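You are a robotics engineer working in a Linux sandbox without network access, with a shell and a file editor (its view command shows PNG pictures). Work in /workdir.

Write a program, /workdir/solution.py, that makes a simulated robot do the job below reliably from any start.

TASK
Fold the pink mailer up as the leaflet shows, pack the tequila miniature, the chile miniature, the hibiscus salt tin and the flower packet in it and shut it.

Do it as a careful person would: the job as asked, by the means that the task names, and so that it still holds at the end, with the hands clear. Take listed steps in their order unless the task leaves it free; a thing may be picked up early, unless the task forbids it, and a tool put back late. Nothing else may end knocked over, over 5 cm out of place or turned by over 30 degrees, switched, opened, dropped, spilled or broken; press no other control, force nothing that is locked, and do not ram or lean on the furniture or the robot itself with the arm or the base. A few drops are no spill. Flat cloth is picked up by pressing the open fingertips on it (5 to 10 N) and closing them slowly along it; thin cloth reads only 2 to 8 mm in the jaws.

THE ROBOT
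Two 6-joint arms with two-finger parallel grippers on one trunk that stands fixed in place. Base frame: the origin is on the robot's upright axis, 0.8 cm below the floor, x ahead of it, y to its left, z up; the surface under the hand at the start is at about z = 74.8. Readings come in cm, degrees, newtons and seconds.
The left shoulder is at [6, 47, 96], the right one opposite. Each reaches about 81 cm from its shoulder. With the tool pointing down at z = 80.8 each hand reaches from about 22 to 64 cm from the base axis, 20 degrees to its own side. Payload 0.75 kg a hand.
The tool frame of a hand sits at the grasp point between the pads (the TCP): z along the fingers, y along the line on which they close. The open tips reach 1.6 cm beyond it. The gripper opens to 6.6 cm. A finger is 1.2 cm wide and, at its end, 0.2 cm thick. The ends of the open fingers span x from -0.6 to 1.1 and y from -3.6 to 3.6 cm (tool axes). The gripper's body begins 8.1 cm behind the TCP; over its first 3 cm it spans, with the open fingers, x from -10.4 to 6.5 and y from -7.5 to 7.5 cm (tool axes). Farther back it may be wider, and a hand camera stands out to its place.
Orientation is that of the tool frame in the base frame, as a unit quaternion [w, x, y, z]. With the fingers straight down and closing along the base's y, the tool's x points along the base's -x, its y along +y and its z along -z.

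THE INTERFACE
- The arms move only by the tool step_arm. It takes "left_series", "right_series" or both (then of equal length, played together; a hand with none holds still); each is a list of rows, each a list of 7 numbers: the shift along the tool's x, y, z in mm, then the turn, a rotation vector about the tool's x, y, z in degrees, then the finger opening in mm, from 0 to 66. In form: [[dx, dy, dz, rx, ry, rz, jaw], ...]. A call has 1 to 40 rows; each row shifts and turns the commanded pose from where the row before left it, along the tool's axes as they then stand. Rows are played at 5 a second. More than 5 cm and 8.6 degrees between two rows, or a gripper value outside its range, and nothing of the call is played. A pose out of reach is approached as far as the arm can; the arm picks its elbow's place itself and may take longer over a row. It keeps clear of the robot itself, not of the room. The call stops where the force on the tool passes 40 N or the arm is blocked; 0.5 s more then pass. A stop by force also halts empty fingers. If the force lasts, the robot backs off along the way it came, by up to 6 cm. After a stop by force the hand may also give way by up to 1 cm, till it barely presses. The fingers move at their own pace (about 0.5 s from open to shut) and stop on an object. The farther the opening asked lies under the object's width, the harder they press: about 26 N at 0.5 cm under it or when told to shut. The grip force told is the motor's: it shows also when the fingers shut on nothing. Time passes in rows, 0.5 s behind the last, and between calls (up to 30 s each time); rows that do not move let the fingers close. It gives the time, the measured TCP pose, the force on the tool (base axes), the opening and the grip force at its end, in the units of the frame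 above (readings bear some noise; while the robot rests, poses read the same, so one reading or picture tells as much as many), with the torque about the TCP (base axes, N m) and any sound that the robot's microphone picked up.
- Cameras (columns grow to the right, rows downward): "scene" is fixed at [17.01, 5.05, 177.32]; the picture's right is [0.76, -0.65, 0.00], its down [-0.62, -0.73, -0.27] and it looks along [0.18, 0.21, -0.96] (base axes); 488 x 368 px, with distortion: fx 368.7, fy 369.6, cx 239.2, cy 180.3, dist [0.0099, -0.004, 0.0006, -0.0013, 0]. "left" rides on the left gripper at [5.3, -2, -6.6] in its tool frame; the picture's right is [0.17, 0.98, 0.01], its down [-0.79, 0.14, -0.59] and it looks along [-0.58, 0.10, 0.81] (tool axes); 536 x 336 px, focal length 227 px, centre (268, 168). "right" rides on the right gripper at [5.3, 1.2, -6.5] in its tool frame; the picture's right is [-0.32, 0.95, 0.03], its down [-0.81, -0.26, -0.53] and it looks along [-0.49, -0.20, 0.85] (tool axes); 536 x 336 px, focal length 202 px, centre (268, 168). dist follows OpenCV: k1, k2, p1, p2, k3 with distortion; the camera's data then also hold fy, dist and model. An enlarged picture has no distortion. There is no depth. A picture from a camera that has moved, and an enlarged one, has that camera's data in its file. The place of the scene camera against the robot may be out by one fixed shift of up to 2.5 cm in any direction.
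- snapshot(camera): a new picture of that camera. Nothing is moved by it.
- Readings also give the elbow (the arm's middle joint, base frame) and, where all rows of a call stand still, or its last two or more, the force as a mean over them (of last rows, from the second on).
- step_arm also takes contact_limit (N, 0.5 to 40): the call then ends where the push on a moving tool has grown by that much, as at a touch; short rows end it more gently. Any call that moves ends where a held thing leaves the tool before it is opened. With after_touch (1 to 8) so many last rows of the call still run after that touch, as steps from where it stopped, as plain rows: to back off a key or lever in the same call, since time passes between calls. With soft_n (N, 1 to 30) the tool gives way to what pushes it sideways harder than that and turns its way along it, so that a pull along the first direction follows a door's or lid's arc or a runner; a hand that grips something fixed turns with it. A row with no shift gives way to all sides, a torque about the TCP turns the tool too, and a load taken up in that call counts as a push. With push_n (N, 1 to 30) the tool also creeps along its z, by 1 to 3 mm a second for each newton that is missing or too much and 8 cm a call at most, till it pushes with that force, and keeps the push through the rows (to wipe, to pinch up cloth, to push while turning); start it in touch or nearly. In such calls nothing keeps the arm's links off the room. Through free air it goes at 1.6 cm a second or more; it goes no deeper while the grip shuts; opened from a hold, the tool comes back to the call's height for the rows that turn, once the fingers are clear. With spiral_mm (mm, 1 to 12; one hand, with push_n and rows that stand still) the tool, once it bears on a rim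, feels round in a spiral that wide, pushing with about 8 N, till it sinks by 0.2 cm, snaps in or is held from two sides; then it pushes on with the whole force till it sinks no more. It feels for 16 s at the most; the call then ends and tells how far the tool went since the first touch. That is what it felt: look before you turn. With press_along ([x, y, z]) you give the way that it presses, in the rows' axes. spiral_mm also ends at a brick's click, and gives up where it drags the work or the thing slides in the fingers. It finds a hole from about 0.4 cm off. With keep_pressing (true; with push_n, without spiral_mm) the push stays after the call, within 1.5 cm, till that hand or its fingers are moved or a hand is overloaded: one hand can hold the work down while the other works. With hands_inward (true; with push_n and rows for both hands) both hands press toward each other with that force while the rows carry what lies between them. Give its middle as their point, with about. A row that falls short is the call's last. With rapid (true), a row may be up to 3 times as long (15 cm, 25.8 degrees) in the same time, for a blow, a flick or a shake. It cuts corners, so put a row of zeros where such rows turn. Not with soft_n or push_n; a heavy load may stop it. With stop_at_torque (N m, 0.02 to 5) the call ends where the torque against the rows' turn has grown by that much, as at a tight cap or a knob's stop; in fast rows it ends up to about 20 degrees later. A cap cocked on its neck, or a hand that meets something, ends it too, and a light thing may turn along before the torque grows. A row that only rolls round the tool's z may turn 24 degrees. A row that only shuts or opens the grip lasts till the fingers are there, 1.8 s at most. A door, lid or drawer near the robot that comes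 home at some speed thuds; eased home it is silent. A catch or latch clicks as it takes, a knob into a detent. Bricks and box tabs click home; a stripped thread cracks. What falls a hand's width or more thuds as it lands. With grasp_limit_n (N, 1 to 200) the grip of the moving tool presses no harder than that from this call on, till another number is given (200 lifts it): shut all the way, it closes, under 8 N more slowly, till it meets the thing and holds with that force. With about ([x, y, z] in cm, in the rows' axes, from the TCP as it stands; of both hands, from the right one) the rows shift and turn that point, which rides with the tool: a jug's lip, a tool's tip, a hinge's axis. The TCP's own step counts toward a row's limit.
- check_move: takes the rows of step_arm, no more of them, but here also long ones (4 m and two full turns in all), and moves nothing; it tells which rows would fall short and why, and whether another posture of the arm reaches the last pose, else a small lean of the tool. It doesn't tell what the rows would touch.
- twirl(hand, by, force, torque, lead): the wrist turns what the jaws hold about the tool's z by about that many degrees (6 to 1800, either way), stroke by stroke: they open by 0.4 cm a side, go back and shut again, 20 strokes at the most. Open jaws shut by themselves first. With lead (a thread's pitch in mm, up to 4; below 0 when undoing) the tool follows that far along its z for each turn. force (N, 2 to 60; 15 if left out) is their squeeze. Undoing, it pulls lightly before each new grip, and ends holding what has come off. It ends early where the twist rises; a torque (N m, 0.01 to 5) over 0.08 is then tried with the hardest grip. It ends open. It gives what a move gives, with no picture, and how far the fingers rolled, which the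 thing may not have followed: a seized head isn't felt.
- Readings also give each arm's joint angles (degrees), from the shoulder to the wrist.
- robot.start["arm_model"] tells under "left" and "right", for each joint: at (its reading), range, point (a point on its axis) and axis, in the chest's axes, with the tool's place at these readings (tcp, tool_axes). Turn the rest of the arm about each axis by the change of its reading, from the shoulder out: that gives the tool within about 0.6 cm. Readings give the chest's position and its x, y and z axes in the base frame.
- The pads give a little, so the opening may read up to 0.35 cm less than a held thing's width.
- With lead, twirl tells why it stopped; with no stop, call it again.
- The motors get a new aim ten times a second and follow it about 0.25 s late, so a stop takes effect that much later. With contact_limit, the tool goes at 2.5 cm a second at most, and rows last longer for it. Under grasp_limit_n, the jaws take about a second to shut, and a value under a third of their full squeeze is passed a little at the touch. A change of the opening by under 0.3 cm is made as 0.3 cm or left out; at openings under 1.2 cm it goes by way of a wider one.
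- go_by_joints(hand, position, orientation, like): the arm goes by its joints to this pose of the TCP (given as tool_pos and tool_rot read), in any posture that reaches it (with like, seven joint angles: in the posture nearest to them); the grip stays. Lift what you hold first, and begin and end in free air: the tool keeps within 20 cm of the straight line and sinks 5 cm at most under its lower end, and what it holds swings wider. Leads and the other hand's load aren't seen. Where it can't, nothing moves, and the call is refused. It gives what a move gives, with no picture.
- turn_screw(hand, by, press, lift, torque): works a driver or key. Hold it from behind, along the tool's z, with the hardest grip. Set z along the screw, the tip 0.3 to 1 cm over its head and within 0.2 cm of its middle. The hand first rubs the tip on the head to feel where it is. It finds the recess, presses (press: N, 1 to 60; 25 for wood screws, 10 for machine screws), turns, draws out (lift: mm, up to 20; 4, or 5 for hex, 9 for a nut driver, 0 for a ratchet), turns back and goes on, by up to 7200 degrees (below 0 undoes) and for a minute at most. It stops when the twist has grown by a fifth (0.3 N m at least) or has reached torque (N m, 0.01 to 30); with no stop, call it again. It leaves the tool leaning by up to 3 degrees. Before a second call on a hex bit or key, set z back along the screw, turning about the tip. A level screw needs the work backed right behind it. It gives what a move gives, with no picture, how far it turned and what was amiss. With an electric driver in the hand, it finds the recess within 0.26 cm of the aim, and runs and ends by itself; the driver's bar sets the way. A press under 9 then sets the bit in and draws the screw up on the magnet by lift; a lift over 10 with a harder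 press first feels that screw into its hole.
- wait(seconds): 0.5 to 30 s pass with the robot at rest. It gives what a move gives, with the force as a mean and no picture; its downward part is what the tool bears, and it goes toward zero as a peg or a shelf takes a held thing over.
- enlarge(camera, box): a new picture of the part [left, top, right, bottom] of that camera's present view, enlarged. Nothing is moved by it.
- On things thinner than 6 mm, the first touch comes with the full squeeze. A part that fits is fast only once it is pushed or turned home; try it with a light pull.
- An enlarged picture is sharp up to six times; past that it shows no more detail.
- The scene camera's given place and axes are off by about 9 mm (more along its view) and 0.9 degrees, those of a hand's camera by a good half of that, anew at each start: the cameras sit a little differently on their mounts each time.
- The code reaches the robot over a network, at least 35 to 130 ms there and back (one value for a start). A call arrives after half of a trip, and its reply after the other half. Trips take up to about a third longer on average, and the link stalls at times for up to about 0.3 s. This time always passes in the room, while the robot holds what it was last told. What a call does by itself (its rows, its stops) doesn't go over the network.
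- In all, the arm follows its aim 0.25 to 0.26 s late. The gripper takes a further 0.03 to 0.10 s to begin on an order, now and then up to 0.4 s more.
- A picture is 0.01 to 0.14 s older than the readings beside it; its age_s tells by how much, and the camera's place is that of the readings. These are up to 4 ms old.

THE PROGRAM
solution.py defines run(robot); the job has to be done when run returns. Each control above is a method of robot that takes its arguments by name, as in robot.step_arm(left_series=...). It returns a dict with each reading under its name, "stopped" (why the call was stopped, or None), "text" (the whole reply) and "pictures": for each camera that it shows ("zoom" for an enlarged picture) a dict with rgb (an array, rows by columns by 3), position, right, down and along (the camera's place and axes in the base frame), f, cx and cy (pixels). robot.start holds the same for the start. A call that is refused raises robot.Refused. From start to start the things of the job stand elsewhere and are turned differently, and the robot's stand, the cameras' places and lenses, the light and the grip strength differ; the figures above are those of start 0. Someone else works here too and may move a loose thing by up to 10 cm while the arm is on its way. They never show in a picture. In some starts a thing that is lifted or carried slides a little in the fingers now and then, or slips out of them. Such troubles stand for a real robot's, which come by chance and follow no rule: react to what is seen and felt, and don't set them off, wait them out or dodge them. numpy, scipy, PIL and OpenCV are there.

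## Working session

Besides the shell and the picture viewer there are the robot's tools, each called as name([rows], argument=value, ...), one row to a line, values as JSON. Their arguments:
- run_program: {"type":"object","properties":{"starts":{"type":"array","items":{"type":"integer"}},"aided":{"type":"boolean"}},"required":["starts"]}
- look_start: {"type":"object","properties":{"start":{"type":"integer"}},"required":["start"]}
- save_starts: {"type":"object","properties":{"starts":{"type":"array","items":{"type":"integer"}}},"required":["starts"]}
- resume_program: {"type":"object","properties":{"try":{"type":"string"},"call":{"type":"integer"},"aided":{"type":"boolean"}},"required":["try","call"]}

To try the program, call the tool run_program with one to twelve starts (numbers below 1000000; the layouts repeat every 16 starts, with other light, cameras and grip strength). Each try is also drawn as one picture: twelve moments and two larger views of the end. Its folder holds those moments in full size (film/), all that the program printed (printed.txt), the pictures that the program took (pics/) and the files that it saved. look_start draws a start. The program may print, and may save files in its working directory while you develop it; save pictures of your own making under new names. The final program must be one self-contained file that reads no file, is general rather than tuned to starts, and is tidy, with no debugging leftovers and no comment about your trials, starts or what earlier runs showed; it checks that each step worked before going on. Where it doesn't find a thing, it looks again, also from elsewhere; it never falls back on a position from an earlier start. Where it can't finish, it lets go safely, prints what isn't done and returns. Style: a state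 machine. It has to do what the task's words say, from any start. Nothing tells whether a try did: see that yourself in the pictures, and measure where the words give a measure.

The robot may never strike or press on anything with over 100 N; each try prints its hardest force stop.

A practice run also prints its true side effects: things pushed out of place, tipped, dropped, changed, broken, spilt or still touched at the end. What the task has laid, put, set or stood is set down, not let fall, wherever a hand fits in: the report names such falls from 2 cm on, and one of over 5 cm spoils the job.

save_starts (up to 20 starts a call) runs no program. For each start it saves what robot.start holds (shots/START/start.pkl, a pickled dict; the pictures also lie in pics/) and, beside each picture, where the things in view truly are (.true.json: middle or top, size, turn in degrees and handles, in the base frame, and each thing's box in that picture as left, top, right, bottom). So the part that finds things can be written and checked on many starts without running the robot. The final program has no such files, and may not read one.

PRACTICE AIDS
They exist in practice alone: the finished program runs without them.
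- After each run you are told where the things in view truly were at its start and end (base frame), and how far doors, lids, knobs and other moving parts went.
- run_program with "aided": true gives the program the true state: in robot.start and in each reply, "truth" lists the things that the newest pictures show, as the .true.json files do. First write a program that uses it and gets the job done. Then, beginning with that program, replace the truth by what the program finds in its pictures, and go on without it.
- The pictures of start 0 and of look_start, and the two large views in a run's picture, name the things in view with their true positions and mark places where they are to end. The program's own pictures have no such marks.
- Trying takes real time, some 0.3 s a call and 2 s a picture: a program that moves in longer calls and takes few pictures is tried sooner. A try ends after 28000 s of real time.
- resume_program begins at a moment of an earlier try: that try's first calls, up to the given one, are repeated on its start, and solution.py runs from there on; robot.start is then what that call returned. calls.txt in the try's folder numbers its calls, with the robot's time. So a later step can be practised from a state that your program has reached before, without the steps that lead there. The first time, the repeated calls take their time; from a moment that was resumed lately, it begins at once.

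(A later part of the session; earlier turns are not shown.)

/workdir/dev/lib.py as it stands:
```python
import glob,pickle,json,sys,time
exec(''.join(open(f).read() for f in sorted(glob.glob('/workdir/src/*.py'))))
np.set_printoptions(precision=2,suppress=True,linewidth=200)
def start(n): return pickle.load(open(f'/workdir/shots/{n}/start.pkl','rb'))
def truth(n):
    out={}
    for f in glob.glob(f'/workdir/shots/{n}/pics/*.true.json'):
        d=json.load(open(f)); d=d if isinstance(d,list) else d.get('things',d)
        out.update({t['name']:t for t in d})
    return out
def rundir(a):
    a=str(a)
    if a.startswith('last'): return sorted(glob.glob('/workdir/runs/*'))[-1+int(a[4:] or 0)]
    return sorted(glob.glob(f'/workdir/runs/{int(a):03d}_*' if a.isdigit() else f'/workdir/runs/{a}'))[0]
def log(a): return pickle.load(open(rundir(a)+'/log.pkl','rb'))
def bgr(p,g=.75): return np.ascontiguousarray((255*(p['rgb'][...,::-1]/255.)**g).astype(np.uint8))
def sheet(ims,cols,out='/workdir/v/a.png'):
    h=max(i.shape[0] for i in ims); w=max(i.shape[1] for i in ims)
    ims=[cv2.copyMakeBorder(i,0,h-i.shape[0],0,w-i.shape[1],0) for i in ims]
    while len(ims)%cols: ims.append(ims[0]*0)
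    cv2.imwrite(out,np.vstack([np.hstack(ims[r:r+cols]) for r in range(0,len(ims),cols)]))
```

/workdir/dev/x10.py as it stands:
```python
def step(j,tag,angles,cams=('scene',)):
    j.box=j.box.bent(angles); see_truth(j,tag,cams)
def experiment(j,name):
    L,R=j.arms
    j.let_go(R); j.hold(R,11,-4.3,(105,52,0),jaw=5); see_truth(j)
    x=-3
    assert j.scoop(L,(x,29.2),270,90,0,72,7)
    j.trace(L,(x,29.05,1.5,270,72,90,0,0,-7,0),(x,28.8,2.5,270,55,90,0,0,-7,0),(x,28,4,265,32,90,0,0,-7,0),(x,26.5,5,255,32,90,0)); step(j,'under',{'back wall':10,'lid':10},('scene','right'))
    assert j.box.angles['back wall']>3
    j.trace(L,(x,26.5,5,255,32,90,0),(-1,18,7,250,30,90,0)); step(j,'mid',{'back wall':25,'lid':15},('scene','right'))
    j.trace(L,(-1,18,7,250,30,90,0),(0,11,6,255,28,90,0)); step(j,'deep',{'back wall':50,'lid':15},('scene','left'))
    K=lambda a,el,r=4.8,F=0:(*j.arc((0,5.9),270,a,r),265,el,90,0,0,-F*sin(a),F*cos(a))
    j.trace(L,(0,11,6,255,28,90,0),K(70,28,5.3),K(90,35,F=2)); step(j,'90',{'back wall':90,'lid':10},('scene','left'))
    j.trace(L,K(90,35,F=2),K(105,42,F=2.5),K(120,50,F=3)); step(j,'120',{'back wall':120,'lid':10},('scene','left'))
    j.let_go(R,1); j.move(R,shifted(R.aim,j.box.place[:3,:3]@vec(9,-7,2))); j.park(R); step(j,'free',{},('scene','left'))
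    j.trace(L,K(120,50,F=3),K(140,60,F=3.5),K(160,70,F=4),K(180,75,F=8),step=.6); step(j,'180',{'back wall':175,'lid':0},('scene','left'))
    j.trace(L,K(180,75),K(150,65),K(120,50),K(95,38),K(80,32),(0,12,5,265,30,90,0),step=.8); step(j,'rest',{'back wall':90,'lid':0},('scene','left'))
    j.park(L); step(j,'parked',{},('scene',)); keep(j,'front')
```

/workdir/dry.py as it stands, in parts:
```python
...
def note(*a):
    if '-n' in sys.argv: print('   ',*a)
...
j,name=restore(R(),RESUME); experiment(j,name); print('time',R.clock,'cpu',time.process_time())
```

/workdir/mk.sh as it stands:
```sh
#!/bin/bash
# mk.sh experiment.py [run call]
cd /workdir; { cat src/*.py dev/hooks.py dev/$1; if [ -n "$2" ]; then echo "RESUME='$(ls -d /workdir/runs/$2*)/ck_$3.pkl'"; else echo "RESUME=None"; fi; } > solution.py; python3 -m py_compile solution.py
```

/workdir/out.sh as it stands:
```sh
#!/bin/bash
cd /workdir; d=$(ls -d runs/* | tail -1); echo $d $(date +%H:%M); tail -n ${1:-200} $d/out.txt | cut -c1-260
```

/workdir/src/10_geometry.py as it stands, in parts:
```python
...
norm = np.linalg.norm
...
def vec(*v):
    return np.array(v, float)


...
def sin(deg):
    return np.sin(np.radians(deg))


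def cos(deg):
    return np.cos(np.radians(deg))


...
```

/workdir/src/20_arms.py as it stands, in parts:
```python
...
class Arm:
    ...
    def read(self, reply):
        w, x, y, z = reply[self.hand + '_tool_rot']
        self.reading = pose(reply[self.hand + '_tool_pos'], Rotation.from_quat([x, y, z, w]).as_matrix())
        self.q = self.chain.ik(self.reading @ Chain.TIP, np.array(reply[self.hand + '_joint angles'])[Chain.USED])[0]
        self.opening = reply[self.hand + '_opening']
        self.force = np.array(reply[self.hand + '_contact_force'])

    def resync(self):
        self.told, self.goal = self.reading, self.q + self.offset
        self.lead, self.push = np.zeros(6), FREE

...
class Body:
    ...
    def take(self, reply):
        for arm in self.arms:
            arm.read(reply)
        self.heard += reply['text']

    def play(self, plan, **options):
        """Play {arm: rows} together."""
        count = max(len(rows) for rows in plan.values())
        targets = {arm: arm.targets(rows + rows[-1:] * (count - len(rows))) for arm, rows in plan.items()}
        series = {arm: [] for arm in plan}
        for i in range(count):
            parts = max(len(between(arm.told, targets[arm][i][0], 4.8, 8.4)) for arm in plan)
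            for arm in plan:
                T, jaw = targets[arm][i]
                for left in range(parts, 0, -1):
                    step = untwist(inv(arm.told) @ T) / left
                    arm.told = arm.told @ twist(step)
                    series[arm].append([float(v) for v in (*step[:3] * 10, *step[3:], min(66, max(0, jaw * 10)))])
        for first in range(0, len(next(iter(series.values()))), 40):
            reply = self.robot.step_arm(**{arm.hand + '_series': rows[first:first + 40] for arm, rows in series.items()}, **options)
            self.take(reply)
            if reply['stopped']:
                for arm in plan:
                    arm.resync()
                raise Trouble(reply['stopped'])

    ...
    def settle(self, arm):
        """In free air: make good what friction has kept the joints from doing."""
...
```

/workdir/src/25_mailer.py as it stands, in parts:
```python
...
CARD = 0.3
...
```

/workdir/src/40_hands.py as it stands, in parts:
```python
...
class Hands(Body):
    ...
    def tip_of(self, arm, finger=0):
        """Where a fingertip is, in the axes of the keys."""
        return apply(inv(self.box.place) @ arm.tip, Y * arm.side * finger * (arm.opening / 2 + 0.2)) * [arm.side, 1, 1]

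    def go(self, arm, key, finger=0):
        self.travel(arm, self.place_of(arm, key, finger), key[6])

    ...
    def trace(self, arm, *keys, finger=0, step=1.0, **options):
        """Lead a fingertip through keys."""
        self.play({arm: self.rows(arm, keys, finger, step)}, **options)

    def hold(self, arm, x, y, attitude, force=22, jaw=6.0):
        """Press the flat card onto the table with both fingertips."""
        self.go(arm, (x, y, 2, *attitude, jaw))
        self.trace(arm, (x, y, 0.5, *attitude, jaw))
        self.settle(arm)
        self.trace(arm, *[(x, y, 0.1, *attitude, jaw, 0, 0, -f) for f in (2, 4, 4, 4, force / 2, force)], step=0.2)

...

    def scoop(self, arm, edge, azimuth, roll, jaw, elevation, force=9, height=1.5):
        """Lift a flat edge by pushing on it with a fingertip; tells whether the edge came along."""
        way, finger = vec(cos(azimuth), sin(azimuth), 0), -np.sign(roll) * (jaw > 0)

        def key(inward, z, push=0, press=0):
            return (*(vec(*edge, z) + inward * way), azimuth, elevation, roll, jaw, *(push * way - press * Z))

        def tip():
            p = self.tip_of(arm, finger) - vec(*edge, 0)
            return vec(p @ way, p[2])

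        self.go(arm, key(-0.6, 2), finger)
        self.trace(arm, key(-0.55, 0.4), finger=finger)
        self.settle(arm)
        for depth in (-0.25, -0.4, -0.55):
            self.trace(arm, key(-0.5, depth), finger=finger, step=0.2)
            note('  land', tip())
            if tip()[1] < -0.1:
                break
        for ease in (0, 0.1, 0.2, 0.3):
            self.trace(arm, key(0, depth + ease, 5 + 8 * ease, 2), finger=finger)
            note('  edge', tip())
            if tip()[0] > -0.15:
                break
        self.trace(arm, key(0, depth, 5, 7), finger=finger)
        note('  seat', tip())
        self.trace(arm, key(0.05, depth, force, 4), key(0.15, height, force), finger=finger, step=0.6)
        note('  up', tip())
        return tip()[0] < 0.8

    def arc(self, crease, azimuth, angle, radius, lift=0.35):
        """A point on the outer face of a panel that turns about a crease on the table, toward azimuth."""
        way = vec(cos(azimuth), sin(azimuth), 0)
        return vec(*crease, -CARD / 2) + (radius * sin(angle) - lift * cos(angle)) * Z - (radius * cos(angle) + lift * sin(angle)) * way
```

View /workdir/v/a.png

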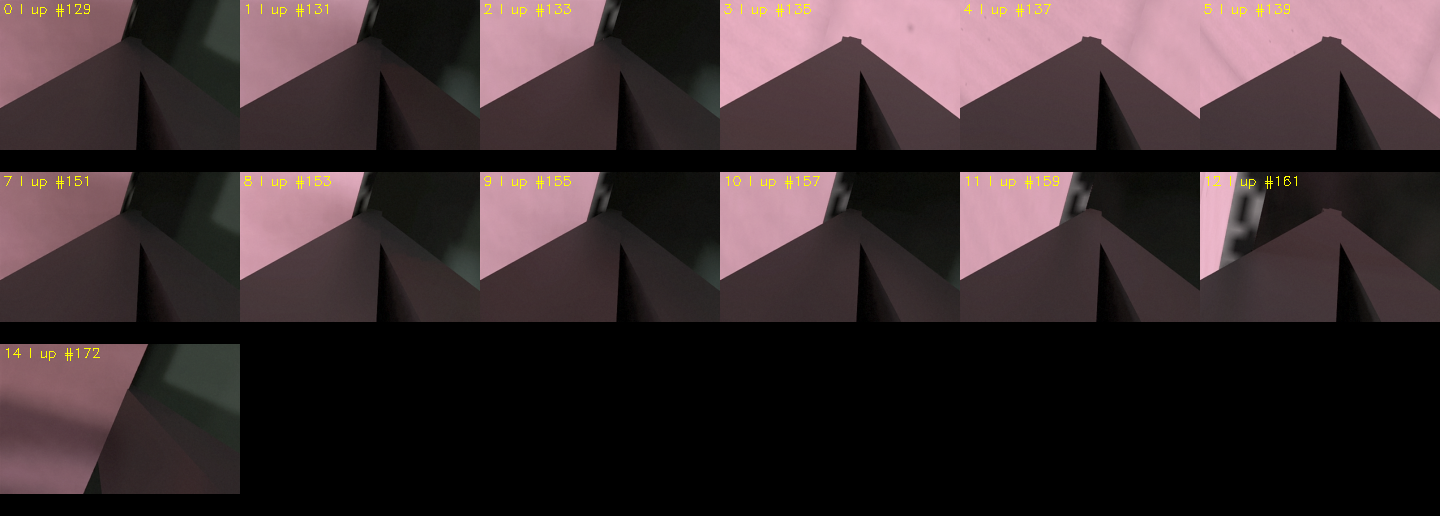

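```bash
cd /workdir && cat > dev/an8.py <<'E'
exec(open('/workdir/dev/lib.py').read())
for run,k in ((31,1),(34,1),(33,1),(22,0)):
  M=pickle.load(open(rundir(run)+'/mot.pkl','rb')); last=None
  for m in M:
    r=m[k]; f=r['force']
    if norm(r['push'])>15 and (last is None or norm(f-last)>4): print(run,r['n'],f,(r['cmd']-r['q']).round(1),end=' ; '); last=f
  print()
E
python3 dev/an8.py | cut -c1-900
```

```text
31 109 [-4.5 -4.1 18. ] [-0.5  3.   1.1 -1.3  0.7  0.1] ; 31 136 [-1.1 -1.4 20. ] [-0.4  3.1  1.6 -0.3  0.6 -0.7] ; 
34 120 [-3.5 -2.5 19.6] [-0.4  3.2  1.5 -0.2  1.  -0.9] ; 34 152 [-3.  -6.7 24.4] [-0.2  3.3  1.6 -0.3 -0.1 -0.6] ; 34 173 [-4.1 -5.6  2.3] [-0.2  3.3  1.5 -0.3 -0.1 -0.5] ; 
33 124 [-1.2 -2.  20.4] [ 0.1  3.   1.1 -2.4 -0.1 -0.3] ; 
22 47 [-6.3  7.3 20.9] [ 0.4  1.9  1.2 -0.2 -0.2 -0.5] ; 22 57 [-3.9  3.8 22.2] [ 0.4  1.8  1.5  0.4 -0.5 -1.1] ; 
```

```bash
cd /workdir && python3 - <<'E'
s=open('src/40_hands.py').read()
a=s.index("    def scoop(")
s=s[:a]+'''    def scoop(self, arm, crease, length, attitude, jaw=0, angle=55, force=8):
        """Bend up a flat panel by pushing on its cut edge with a fingertip, first on the table and then along its arc."""
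        azimuth, finger = attitude[0], -np.sign(attitude[2]) * (jaw > 0)
        way = vec(cos(azimuth), sin(azimuth), 0)
        edge = vec(*crease, 0) - length * way

        def key(inward, z, push=0, press=0):
            return (*(edge + inward * way + z * Z), *attitude, jaw, *(push * way - press * Z))

        def tip():
            p = self.tip_of(arm, finger) - edge
            return vec(p @ way, p[2])

        self.go(arm, key(-0.6, 2), finger)
        self.trace(arm, key(-0.55, 0.4), finger=finger)
        self.settle(arm)
        for depth in (-0.3, -0.45, -0.6):
            self.trace(arm, key(-0.5, depth), finger=finger, step=0.2)
            note('  land', tip())
            if tip()[1] < -0.1:
                break
        for ease in (0, 0.1, 0.2, 0.3):
            self.trace(arm, key(0, depth + ease, 5 + 8 * ease, 2), finger=finger)
            note('  edge', tip())
            if tip()[0] > -0.15:
                break
        self.trace(arm, key(0, depth, 5, 7), finger=finger)
        note('  seat', tip())
        rise = [key(length * (1 - cos(a)), length * sin(a) - CARD, force * cos(a), force * sin(a)) for a in np.linspace(0, angle, 10)[1:]]
        self.trace(arm, key(0, depth, force, 4), *rise, finger=finger)
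        note('  up', tip(), norm(tip() - [length, 0]) - length)
        self.trace(arm, rise[-1][:7], key(0, length * sin(angle) - 1), key(-1.5, 3), finger=finger)


def behind(crease, azimuth, angle, radius, lift=0.3):
    """A point on the outer face of a panel that turns about a crease on the table, toward azimuth."""
    way = vec(cos(azimuth), sin(azimuth), 0)
    return vec(*crease, -CARD / 2) + (radius * sin(angle) - lift * cos(angle)) * Z - (radius * cos(angle) + lift * sin(angle)) * way
'''
s=s.replace("force=22, jaw=6.0","force=17, jaw=6.0")
open('src/40_hands.py','w').write(s)
s=open('src/20_arms.py').read()
s=s.replace("""                for arm in plan:
                    arm.resync()""","""                for arm in self.arms:
                    arm.resync()""")
open('src/20_arms.py','w').write(s)
s=open('dev/x10.py').read()
a=s.index("    assert j.scoop"); b=s.index("step(j,'under'")
s=s[:a]+'''    j.scoop(L,(x,23.46),5.74,(270,75,90)); step(j,'scooped',{'tuck flap':23})
    j.trace(L,(x,30.5,2,265,44,90,0),(x,29.5,.7,265,42,90,0),(x,27.2,.7,265,42,90,0),(x,26,2.5,260,35,90,0),(x,24.5,4.5,255,30,90,0)); '''+s[b:]
s=s.replace("j.trace(L,(x,26.5,5,255,32,90,0),(-1","j.trace(L,(x,24.5,4.5,255,30,90,0),(-1").replace("j.arc(","behind(")
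open('dev/x10.py','w').write(s)
E
./mk.sh x10.py 031 119; ./dry.py -q
```

```text
experiment:837 trace l n=9 [  8  28 129  93  56 -63] mailer:fing -1.0@5
experiment:838 trace l n=9 [ 19  32 126 101  55 -65] mailer:motor -2.0@8
experiment:840 trace l n=7 [ 27  34 116  89  49 -53] mailer:rail -1.6@6
experiment:841 trace l n=5 [ 36  31 110  68  37 -26] mailer:fing -0.1@4
let_go:664 move r n=3 [ 40  55  67  46  44 -85] mailer:brkt -0.1@0
experiment:842 move r n=12 [ 28  56  61  43  55 -90] mailer:brkt 0.6@0
experiment:843 trace l n=10 [48 39 94 18 39 30] mailer:fing -1.1@8
== front
time 52.2 cpu 0.80702966
```

resume_program(try="031_start9", call=119, aided=true)

```text
start 9: the program ran to its end; ended at 230 s after 46 calls; force stops 0; side effects: none; picture: runs/035_start9/film.png
truly, at the start (base frame, cm): pink mailer middle [31.8, 16.8, 74.4], turned -39.0 degrees; tequila miniature middle [22.1, 50.1, 75.2], turned 34.0 degrees; pink mailer inside top [32.1, 17.1, 74.5], turned -39.0 degrees; chile miniature middle [27.6, -9.7, 75.2], turned -47.0 degrees; hibiscus salt tin middle [40.2, 48.9, 75.1], turned 177.0 degrees; flower packet middle [42.7, -13.9, 75.2], turned -4.0 degrees; pink mailer front wall middle [26.2, 9.8, 74.4], turned to 0.0 degrees (shut 90.0, open 0.0); pink mailer right front ear middle [35.7, 2.3, 74.4], turned to -0.0 degrees (shut 90.0, open 0.0); pink mailer right outer wall middle [41.9, 8.7, 74.4], turned to -0.0 degrees (shut 90.0, open 0.0); pink mailer right wall top middle [44.5, 6.6, 74.4], turned to 0.0 degrees (shut 90.0, open 0.0); pink mailer left front ear middle [16.8, 17.5, 74.4], turned to -0.0 degrees (shut 90.0, open 0.0); pink mailer right inner wall middle [47.1, 4.5, 74.4], turned to 0.0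 degrees (shut 90.0, open 0.0); pink mailer left lid wing middle [34.5, 37.5, 74.4], turned to 0.0 degrees (shut 90.0, open 0.0); pink mailer left back ear middle [27.9, 31.2, 74.4], turned to 0.0 degrees (shut 90.0, open 0.0); pink mailer left outer wall middle [21.8, 24.8, 74.4], turned to -0.0 degrees (shut 90.0, open 0.0); pink mailer back wall middle [37.4, 23.7, 74.4], turned to -0.0 degrees (shut 90.0, open 0.0)
truly, at the end (base frame, cm): pink mailer middle [35.4, 6.7, 74.4], turned -9.0 degrees; tequila miniature middle [22.1, 50.1, 75.2], turned 34.0 degrees; pink mailer inside top [35.5, 7.1, 74.5], turned -9.0 degrees; chile miniature middle [27.6, -9.7, 75.2], turned -47.0 degrees; hibiscus salt tin middle [40.2, 48.9, 75.1], turned 177.0 degrees; flower packet middle [42.7, -13.9, 75.2], turned -4.0 degrees; pink mailer tuck flap middle [39.6, 32.5, 74.4], turned to 0.6 degrees (shut 90.0, open 0.0); pink mailer left lid wing middle [27.5, 26.1, 74.4], turned to 0.0 degrees (shut 90.0, open 0.0); pink mailer lid middle [38.3, 24.2, 74.4], turned to 0.0 degrees (shut 90.0, open 0.0); vodka bottle middle [44.0, -48.4, 92.4], turned -101.0 degrees; pink mailer right lid wing middle [49.1, 22.6, 74.4], turned to 0.0 degrees (shut 90.0, open 0.0); pink mailer left front ear middle [22.1, -0.1, 74.4], turned to 0.0 degrees (shut 90.0, open 0.0); pink mailer front wall middle [34.0, -2.1, 74.4], turned to 0.0 degrees (shut 90.0, open 0.0); pink mailer left back ear middle [24.9, 17.3, 74.4], turned to 0.0 degrees (shut 90.0, open 0.0); pink mailer back wall middle [36.9, 15.6, 74.4], turned to -0.0 degrees (shut 90.0, open 0.0)
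truly, parts that move: pink mailer front wall turns from 90 (shut) to 0 (open) degrees: 0 at the start, 0 to 0 on the way, 0 at the end; pink mailer right front ear turns from 90 (shut) to 0 (open) degrees: -0 at the start, -0 to -0 on the way, 0 at the end; pink mailer right outer wall turns from 90 (shut) to 0 (open) degrees: -0 at the start, -0 to -0 on the way, 0 at the end; pink mailer right wall top turns from 90 (shut) to 0 (open) degrees: 0 at the start, 0 to 0 on the way, 0 at the end; pink mailer left front ear turns from 90 (shut) to 0 (open) degrees: -0 at the start, -0 to -0 on the way, 0 at the end; pink mailer right inner wall turns from 90 (shut) to 0 (open) degrees: 0 at the start, 0 to 0 on the way, 0 at the end; pink mailer left lid wing turns from 90 (shut) to 0 (open) degrees: 0 at the start, 0 to 0 on the way, 0 at the end; pink mailer left back ear turns from 90 (shut) to 0 (open) degrees: 0 at the start, 0 to 0 on the way, 0 at the end
```

```bash
cd /workdir && ./out.sh 50 | grep -v 'see:' ; ./sheet.py last scene 5 300
```

```text
runs/035_start9 02:45
  land [-0.41 -0.08]
  land [-0.43 -0.2 ]
  edge [-0.35 -0.22]
  edge [ 0.06 -0.22]
  seat [ 0.06 -0.21]
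  up [0.61 3.93] 0.72
[137 197s] scooped: l [ 2.9 30.4  3.2] e[-0.1 -0.3  0.2] r [10.9 -4.3  0.4] e[-0.   0.1  0.3] |  | [35.2, 6.9, 74.4] -9.0 0
[140 201s] under: l [ 3.2 24.4  4.7] e[ 0.2 -0.1  0.2] r [10.8 -4.3  0.4] e[-0.   0.1  0.3] |  | [35.2, 7.0, 74.4] -9.0 0
[143 203s] mid: l [ 1.2 18.1  7.1] e[0.2 0.1 0.1] r [10.8 -4.3  0.4] e[-0.   0.1  0.3] |  | [35.2, 7.0, 74.4] -9.0 0
[146 206s] deep: l [ 0.1 11.1  6.2] e[0.1 0.1 0.2] r [10.8 -4.3  0.4] e[-0.   0.1  0.3] |  | [35.2, 7.0, 74.4] -9.0 0
[149 208s] 90: l [-0.6  5.8  4.5] e[-0.6 -0.4 -0.1] r [10.8 -4.3  0.4] e[-0.   0.1  0.3] |  | [35.2, 7.0, 74.4] -9.0 0
[152 210s] 120: l [-0.9  3.5  3.8] e[-0.9 -0.2 -0.4] r [10.8 -4.3  0.4] e[-0.   0.1  0.3] |  | [35.2, 7.0, 74.4] -9.0 0
[157 218s] free: l [-0.9  3.6  3.7] e[-0.9 -0.2 -0.4] r [ -5.7 -31.3  33.5] e[ 0.2 -0.2  0.2] |  | [35.2, 7.0, 74.4] -9.0 0
[160 221s] 180: l [-0.4  1.7  0.1] e[-0.4  0.6 -0.1] r [ -5.6 -31.4  33.5] e[ 0.2 -0.3  0.2] |  | [35.3, 6.9, 74.4] -9.0 0
[163 226s] rest: l [-0. 12.  5.] e[-0.  0. -0.] r [ -5.7 -31.3  33.5] e[ 0.2 -0.3  0.2] |  | [35.4, 6.7, 74.4] -9.0 0
[165 230s] parked: l [-8.  35.9 30.4] e[-0.2 -0.3 -0.1] r [ -5.8 -31.1  33.5] e[ 0.2 -0.3  0.2] |  | [35.4, 6.7, 74.4] -9.0 0
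=== front at call 165, 230s, cpu 1
/workdir/runs/035_start9 19
```

```bash
cd /workdir && ls && cat src/10_geometry.py src/20_arms.py
```

```text
__pycache__
dev
dry.py
mk.sh
out.sh
pics
runs
sheet.py
shots
solution.py
src
start0
v
import math

import cv2
import numpy as np
from scipy.optimize import least_squares
from scipy.spatial.transform import Rotation

# ---------------------------------------------------------------- geometry (cm, degrees)

HANDS = ('left', 'right')
X, Y, Z = np.eye(3)
inv = np.linalg.inv
norm = np.linalg.norm


class Trouble(Exception):
    """A step could not be carried out."""


def vec(*v):
    return np.array(v, float)


def unit(v):
    return np.asarray(v, float) / norm(v)


def sin(deg):
    return np.sin(np.radians(deg))


def cos(deg):
    return np.cos(np.radians(deg))


def heading(v):
    return math.degrees(math.atan2(v[1], v[0]))


def wrap(deg, period=360):
    return (deg + period / 2) % period - period / 2


def rot(turn):
    """Rotation matrix of a rotation vector."""
    return cv2.Rodrigues(np.radians(np.asarray(turn, float)))[0]


def turn_of(R):
    return np.degrees(Rotation.from_matrix(R).as_rotvec())


def pose(p=(0, 0, 0), R=np.eye(3)):
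    T = np.eye(4)
    T[:3, :3], T[:3, 3] = R, p
    return T


def flat_pose(x, y, z, yaw):
    return pose((x, y, z), rot(Z * yaw))


def twist(x):
    return pose(x[:3], rot(x[3:6]))


def untwist(T):
    return np.r_[T[:3, 3], turn_of(T[:3, :3])]


def apply(T, points):
    return np.asarray(points, float) @ T[:3, :3].T + T[:3, 3]


def shifted(T, by):
    return pose(T[:3, 3] + by, T[:3, :3])


def between(A, B, step, turn):
    """Poses after A up to B, at most step cm and turn degrees apart."""
    d, w = B[:3, 3] - A[:3, 3], turn_of(A[:3, :3].T @ B[:3, :3])
    n = max(1, math.ceil(norm(d) / step), math.ceil(norm(w) / turn))
    return [pose(A[:3, 3] + d * t, A[:3, :3] @ rot(w * t)) for t in np.arange(1, n + 1) / n]


def orthonormal(M):
    u, _, v = np.linalg.svd(M)
    return u @ v


class Chain:
    """Kinematics of one arm, from its six joints to the point between the fingertips."""

    USED = [0, 1, 3, 4, 5, 6]
    TIP = pose((0.25, 0, 1.6))

    def __init__(self, model, chest):
        self.at = np.array(model['at'])[self.USED]
        self.low, self.high = (np.array(model['range'])[self.USED] + [3, -3]).T
        self.points = np.array(model['point'])[self.USED] + chest
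        self.axes = np.array([unit(a) for a in np.array(model['axis'])[self.USED]])
        self.end = pose(model['tcp'] + chest, orthonormal(np.array(model['tool_axes']).T)) @ self.TIP

    def links(self, q):
        R, p, axes, points = np.eye(3), np.zeros(3), [], []
        for axis, point, angle in zip(self.axes, self.points, q - self.at):
            axes.append(R @ axis)
            points.append(R @ point + p)
            R = R @ rot(axis * angle)
            p = points[-1] - R @ point
        return pose(p, R) @ self.end, np.array(axes), np.array(points)

    def fk(self, q):
        return self.links(q)[0]

    def ik(self, T, q):
        """Joint angles near q that reach T, and what they miss it by."""
        for _ in range(30):
            F, axes, points = self.links(q)
            miss = np.r_[T[:3, 3] - F[:3, 3], 20 * cv2.Rodrigues(T[:3, :3] @ F[:3, :3].T)[0][:, 0]]
            if norm(miss) < 0.005:
                break
            J = np.vstack([np.cross(axes, F[:3, 3] - points).T, 20 * axes.T])
            step = np.degrees(J.T @ np.linalg.solve(J @ J.T + 0.2 * np.eye(6), miss))
            q = np.clip(q + step * min(1, 25 / abs(step).max()), self.low, self.high)
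        return q, norm(miss)


# ---------------------------------------------------------------- the arms

DOWN = np.diag([-1.0, 1.0, -1.0])
FREE = np.zeros(3)
STIFFNESS = vec(65, 350, 300, 50, 70, 15)    # N m per radian
REST = {'left': vec(8, -15, 105, 0, 88, 0), 'right': vec(52, -15, 100, 0, 88, 0)}

# Balls (x, y, z, radius) that fill a finger and the rest of a hand, from the point between the fingertips.
FINGER = np.array([(side * x, y, z, r) for side in (-1, 1) for x, y, z, r in (
    (0.3, 0.2, -0.3, 0.3), (0.5, 0.4, -1.2, 0.5), (0.75, 0.7, -2.5, 0.7), (1.1, 1.1, -4.1, 0.9), (1.5, 1.4, -6, 1.1), (1.8, 1.3, -8, 1.3))])
PALM = np.array([(x, y, -11.2, 1.7) for x in (-1.9, 1.6) for y in (-6, -3, 0, 3, 6)]
                + [(-5, 0, -14, 2), (-8.4, 0, -13, 2.7), (-10.2, 0, -14.8, 2.6), (0, 0, -15, 3.6), (0, 0, -18.5, 3.2)])
LENS = np.array([(0, 0, -0.5, 1.4), (-0.5, 0, -3, 1.8)])


class Arm:
    """One arm: its calibration, what it was last told and where it is."""

    def __init__(self, hand, start):
        self.hand = hand
        self.side = -1 if hand == 'left' else 1
        self.chain = Chain(start['arm_model'][hand], np.array(start['chest position']))
        self.shoulder = self.chain.points[1]
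        self.offset = np.zeros(6)                             # true joint angles less read ones
        self.mount_error = np.zeros(6)
        self.play = vec(0.25, 0.62, 0.42, 0.22, 0.15, 0.3)    # how far friction holds a joint back
        self.bias = vec(0, -0.3, 0.05, 0.1, -0.1, -0.05)      # how far it sags
        self.lead = np.zeros(6)                               # share of the play taken up, -1 to 1
        self.push = FREE
        self.jaw = 6.6
        self.read(start)
        self.mount = inv(self.chain.fk(self.q)) @ camera_pose(start['pictures'][hand])
        self.resync()

    def read(self, reply):
        w, x, y, z = reply[self.hand + '_tool_rot']
        self.reading = pose(reply[self.hand + '_tool_pos'], Rotation.from_quat([x, y, z, w]).as_matrix())
        self.q = self.chain.ik(self.reading @ Chain.TIP, np.array(reply[self.hand + '_joint angles'])[Chain.USED])[0]
        self.opening = reply[self.hand + '_opening']
        self.force = np.array(reply[self.hand + '_contact_force'])

    def resync(self):
        self.told, self.goal = self.reading, self.q + self.offset
        self.lead, self.push = np.zeros(6), FREE

    @property
    def tip(self):
        return self.chain.fk(self.q + self.offset)

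    @property
    def aim(self):
        return self.chain.fk(self.goal)

    def camera(self, picture, q=None):
        q = self.q if q is None else q
        return self.chain.fk(q + self.offset) @ inv(self.chain.fk(q)) @ camera_pose(picture) @ twist(self.mount_error)

    def balls(self, q, jaw):
        """Centres and radii of balls that fill the fingers, the hand and the arm."""
        F, _, joints = self.chain.links(q)
        finger = FINGER + [0, jaw / 2, 0, 0]
        hand = np.vstack([finger, finger * [1, -1, 1, 1], PALM, LENS + [*self.mount[:3, 3], 0]])
        limbs = np.vstack([np.linspace(joints[4], joints[2], 8), np.linspace(joints[2], joints[1], 7)[1:5]])
        return np.vstack([apply(F, hand[:, :3]), limbs]), np.r_[hand[:, 3], np.full(len(limbs), 3.4)]

    def strain(self, q):
        """How far beyond q the joints must be told to go for the tip to push with self.push."""
        F, axes, points = self.chain.links(q)
        return np.degrees(np.cross(axes, F[:3, 3] - points) @ self.push / 100 / STIFFNESS)

    def solve(self, T):
        """Joint angles for T with the elbow up and the forearm least rolled, or None."""
        bearing = self.side * heading(T[:3, 3] - 21 * T[:3, 2] - self.shoulder)
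        found = []
        for bend in (60, -30):
            q = vec(bearing, 20, 90, 0, bend, 0)
            q[5] = np.clip(self.side * heading(self.chain.fk(q)[:3, :3].T @ T[:3, 0]), -160, 160)
            for roll in (q[5], -q[5]):
                q[5] = roll
                solution, miss = self.chain.ik(T, q)
                if miss < 0.05:
                    found.append(solution)
                    if abs(solution[3]) < 90:
                        return solution
        return min(found, key=lambda q: abs(q[3]), default=None)

    def line(self, poses, jaw=None, step=1.0, turn=6.0, after=None, push=FREE):
        """Rows (joint angles, opening, push) that take the tip straight from pose to pose."""
        q, opening = after[-1][:2] if after else (self.goal, self.jaw)
        rows, at = list(after or []), self.chain.fk(q)
        for T in poses:
            for S in between(at, T, step, turn):
                q, miss = self.chain.ik(S, q)
                if miss > 0.3:
                    raise Trouble('the %s hand cannot reach %s' % (self.hand, np.round(S[:3, 3], 1)))
                rows.append((q, opening if jaw is None else jaw, push))
            at = T
        return rows

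    def swing(self, q, jaw=None, after=None):
        """Rows that take the joints evenly to q."""
        q0, opening = after[-1][:2] if after else (self.goal, self.jaw)
        marks = [self.chain.fk(q0 + (q - q0) * t) for t in np.linspace(0, 1, 9)]
        steps = np.array([untwist(inv(a) @ b) for a, b in zip(marks, marks[1:])])
        n = max(1, math.ceil(8 * max(norm(steps[:, :3], axis=1).max() / 3, norm(steps[:, 3:], axis=1).max() / 7.5)))
        return list(after or []) + [(q0 + (q - q0) * t, opening if jaw is None else jaw, FREE) for t in np.arange(1, n + 1) / n]

    def targets(self, rows):
        """The poses to ask for so that friction and sag leave the joints on the rows."""
        out = []
        for q, jaw, push in rows:
            self.lead = np.clip(self.lead + 5 * (q - self.goal) / self.play, np.minimum(-1, self.lead), np.maximum(1, self.lead))
            self.goal, self.jaw, self.push = q, jaw, push
            out.append((self.chain.fk(q - self.offset + self.bias + self.lead * self.play + self.strain(q)) @ inv(Chain.TIP), jaw))
        return out


class Body:
    """Both arms and the link to the robot."""

    def __init__(self, robot):
        self.robot = robot
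        self.left, self.right = self.arms = [Arm(hand, robot.start) for hand in HANDS]
        self.heard = ''

    def take(self, reply):
        for arm in self.arms:
            arm.read(reply)
        self.heard += reply['text']

    def play(self, plan, **options):
        """Play {arm: rows} together."""
        count = max(len(rows) for rows in plan.values())
        targets = {arm: arm.targets(rows + rows[-1:] * (count - len(rows))) for arm, rows in plan.items()}
        series = {arm: [] for arm in plan}
        for i in range(count):
            parts = max(len(between(arm.told, targets[arm][i][0], 4.8, 8.4)) for arm in plan)
            for arm in plan:
                T, jaw = targets[arm][i]
                for left in range(parts, 0, -1):
                    step = untwist(inv(arm.told) @ T) / left
                    arm.told = arm.told @ twist(step)
                    series[arm].append([float(v) for v in (*step[:3] * 10, *step[3:], min(66, max(0, jaw * 10)))])
        for first in range(0, len(next(iter(series.values()))), 40):
            reply = self.robot.step_arm(**{arm.hand + '_series': rows[first:first + 40] for arm, rows in series.items()}, **options)
            self.take(reply)
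            if reply['stopped']:
                for arm in self.arms:
                    arm.resync()
                raise Trouble(reply['stopped'])

    def move(self, arm, *poses, jaw=None, step=1.0, turn=6.0, push=FREE, **options):
        self.play({arm: arm.line(poses, jaw, step, turn, push=push)}, **options)

    def grip(self, arm, jaw, **options):
        self.play({arm: [(arm.goal, jaw, arm.push)] * 2}, **options)

    def settle(self, arm):
        """In free air: make good what friction has kept the joints from doing."""
        for _ in range(3):
            if norm(arm.tip[:3, 3] - arm.aim[:3, 3]) < 0.15:
                break
            miss = (arm.goal - arm.offset - arm.q) / arm.play
            onward = np.clip(arm.lead + 0.8 * miss, -1.8, 1.8)
            arm.lead = np.where(miss * arm.lead > 0, onward, np.clip(arm.lead + 5 * miss, -1, 1))
            self.play({arm: [(arm.goal, arm.jaw, FREE)]})

    def rest(self, *arms):
        self.play({arm: arm.swing(REST[arm.hand]) for arm in arms or self.arms})

    def picture(self, camera):
        return self.robot.snapshot(camera=camera)['pictures'][camera]
```

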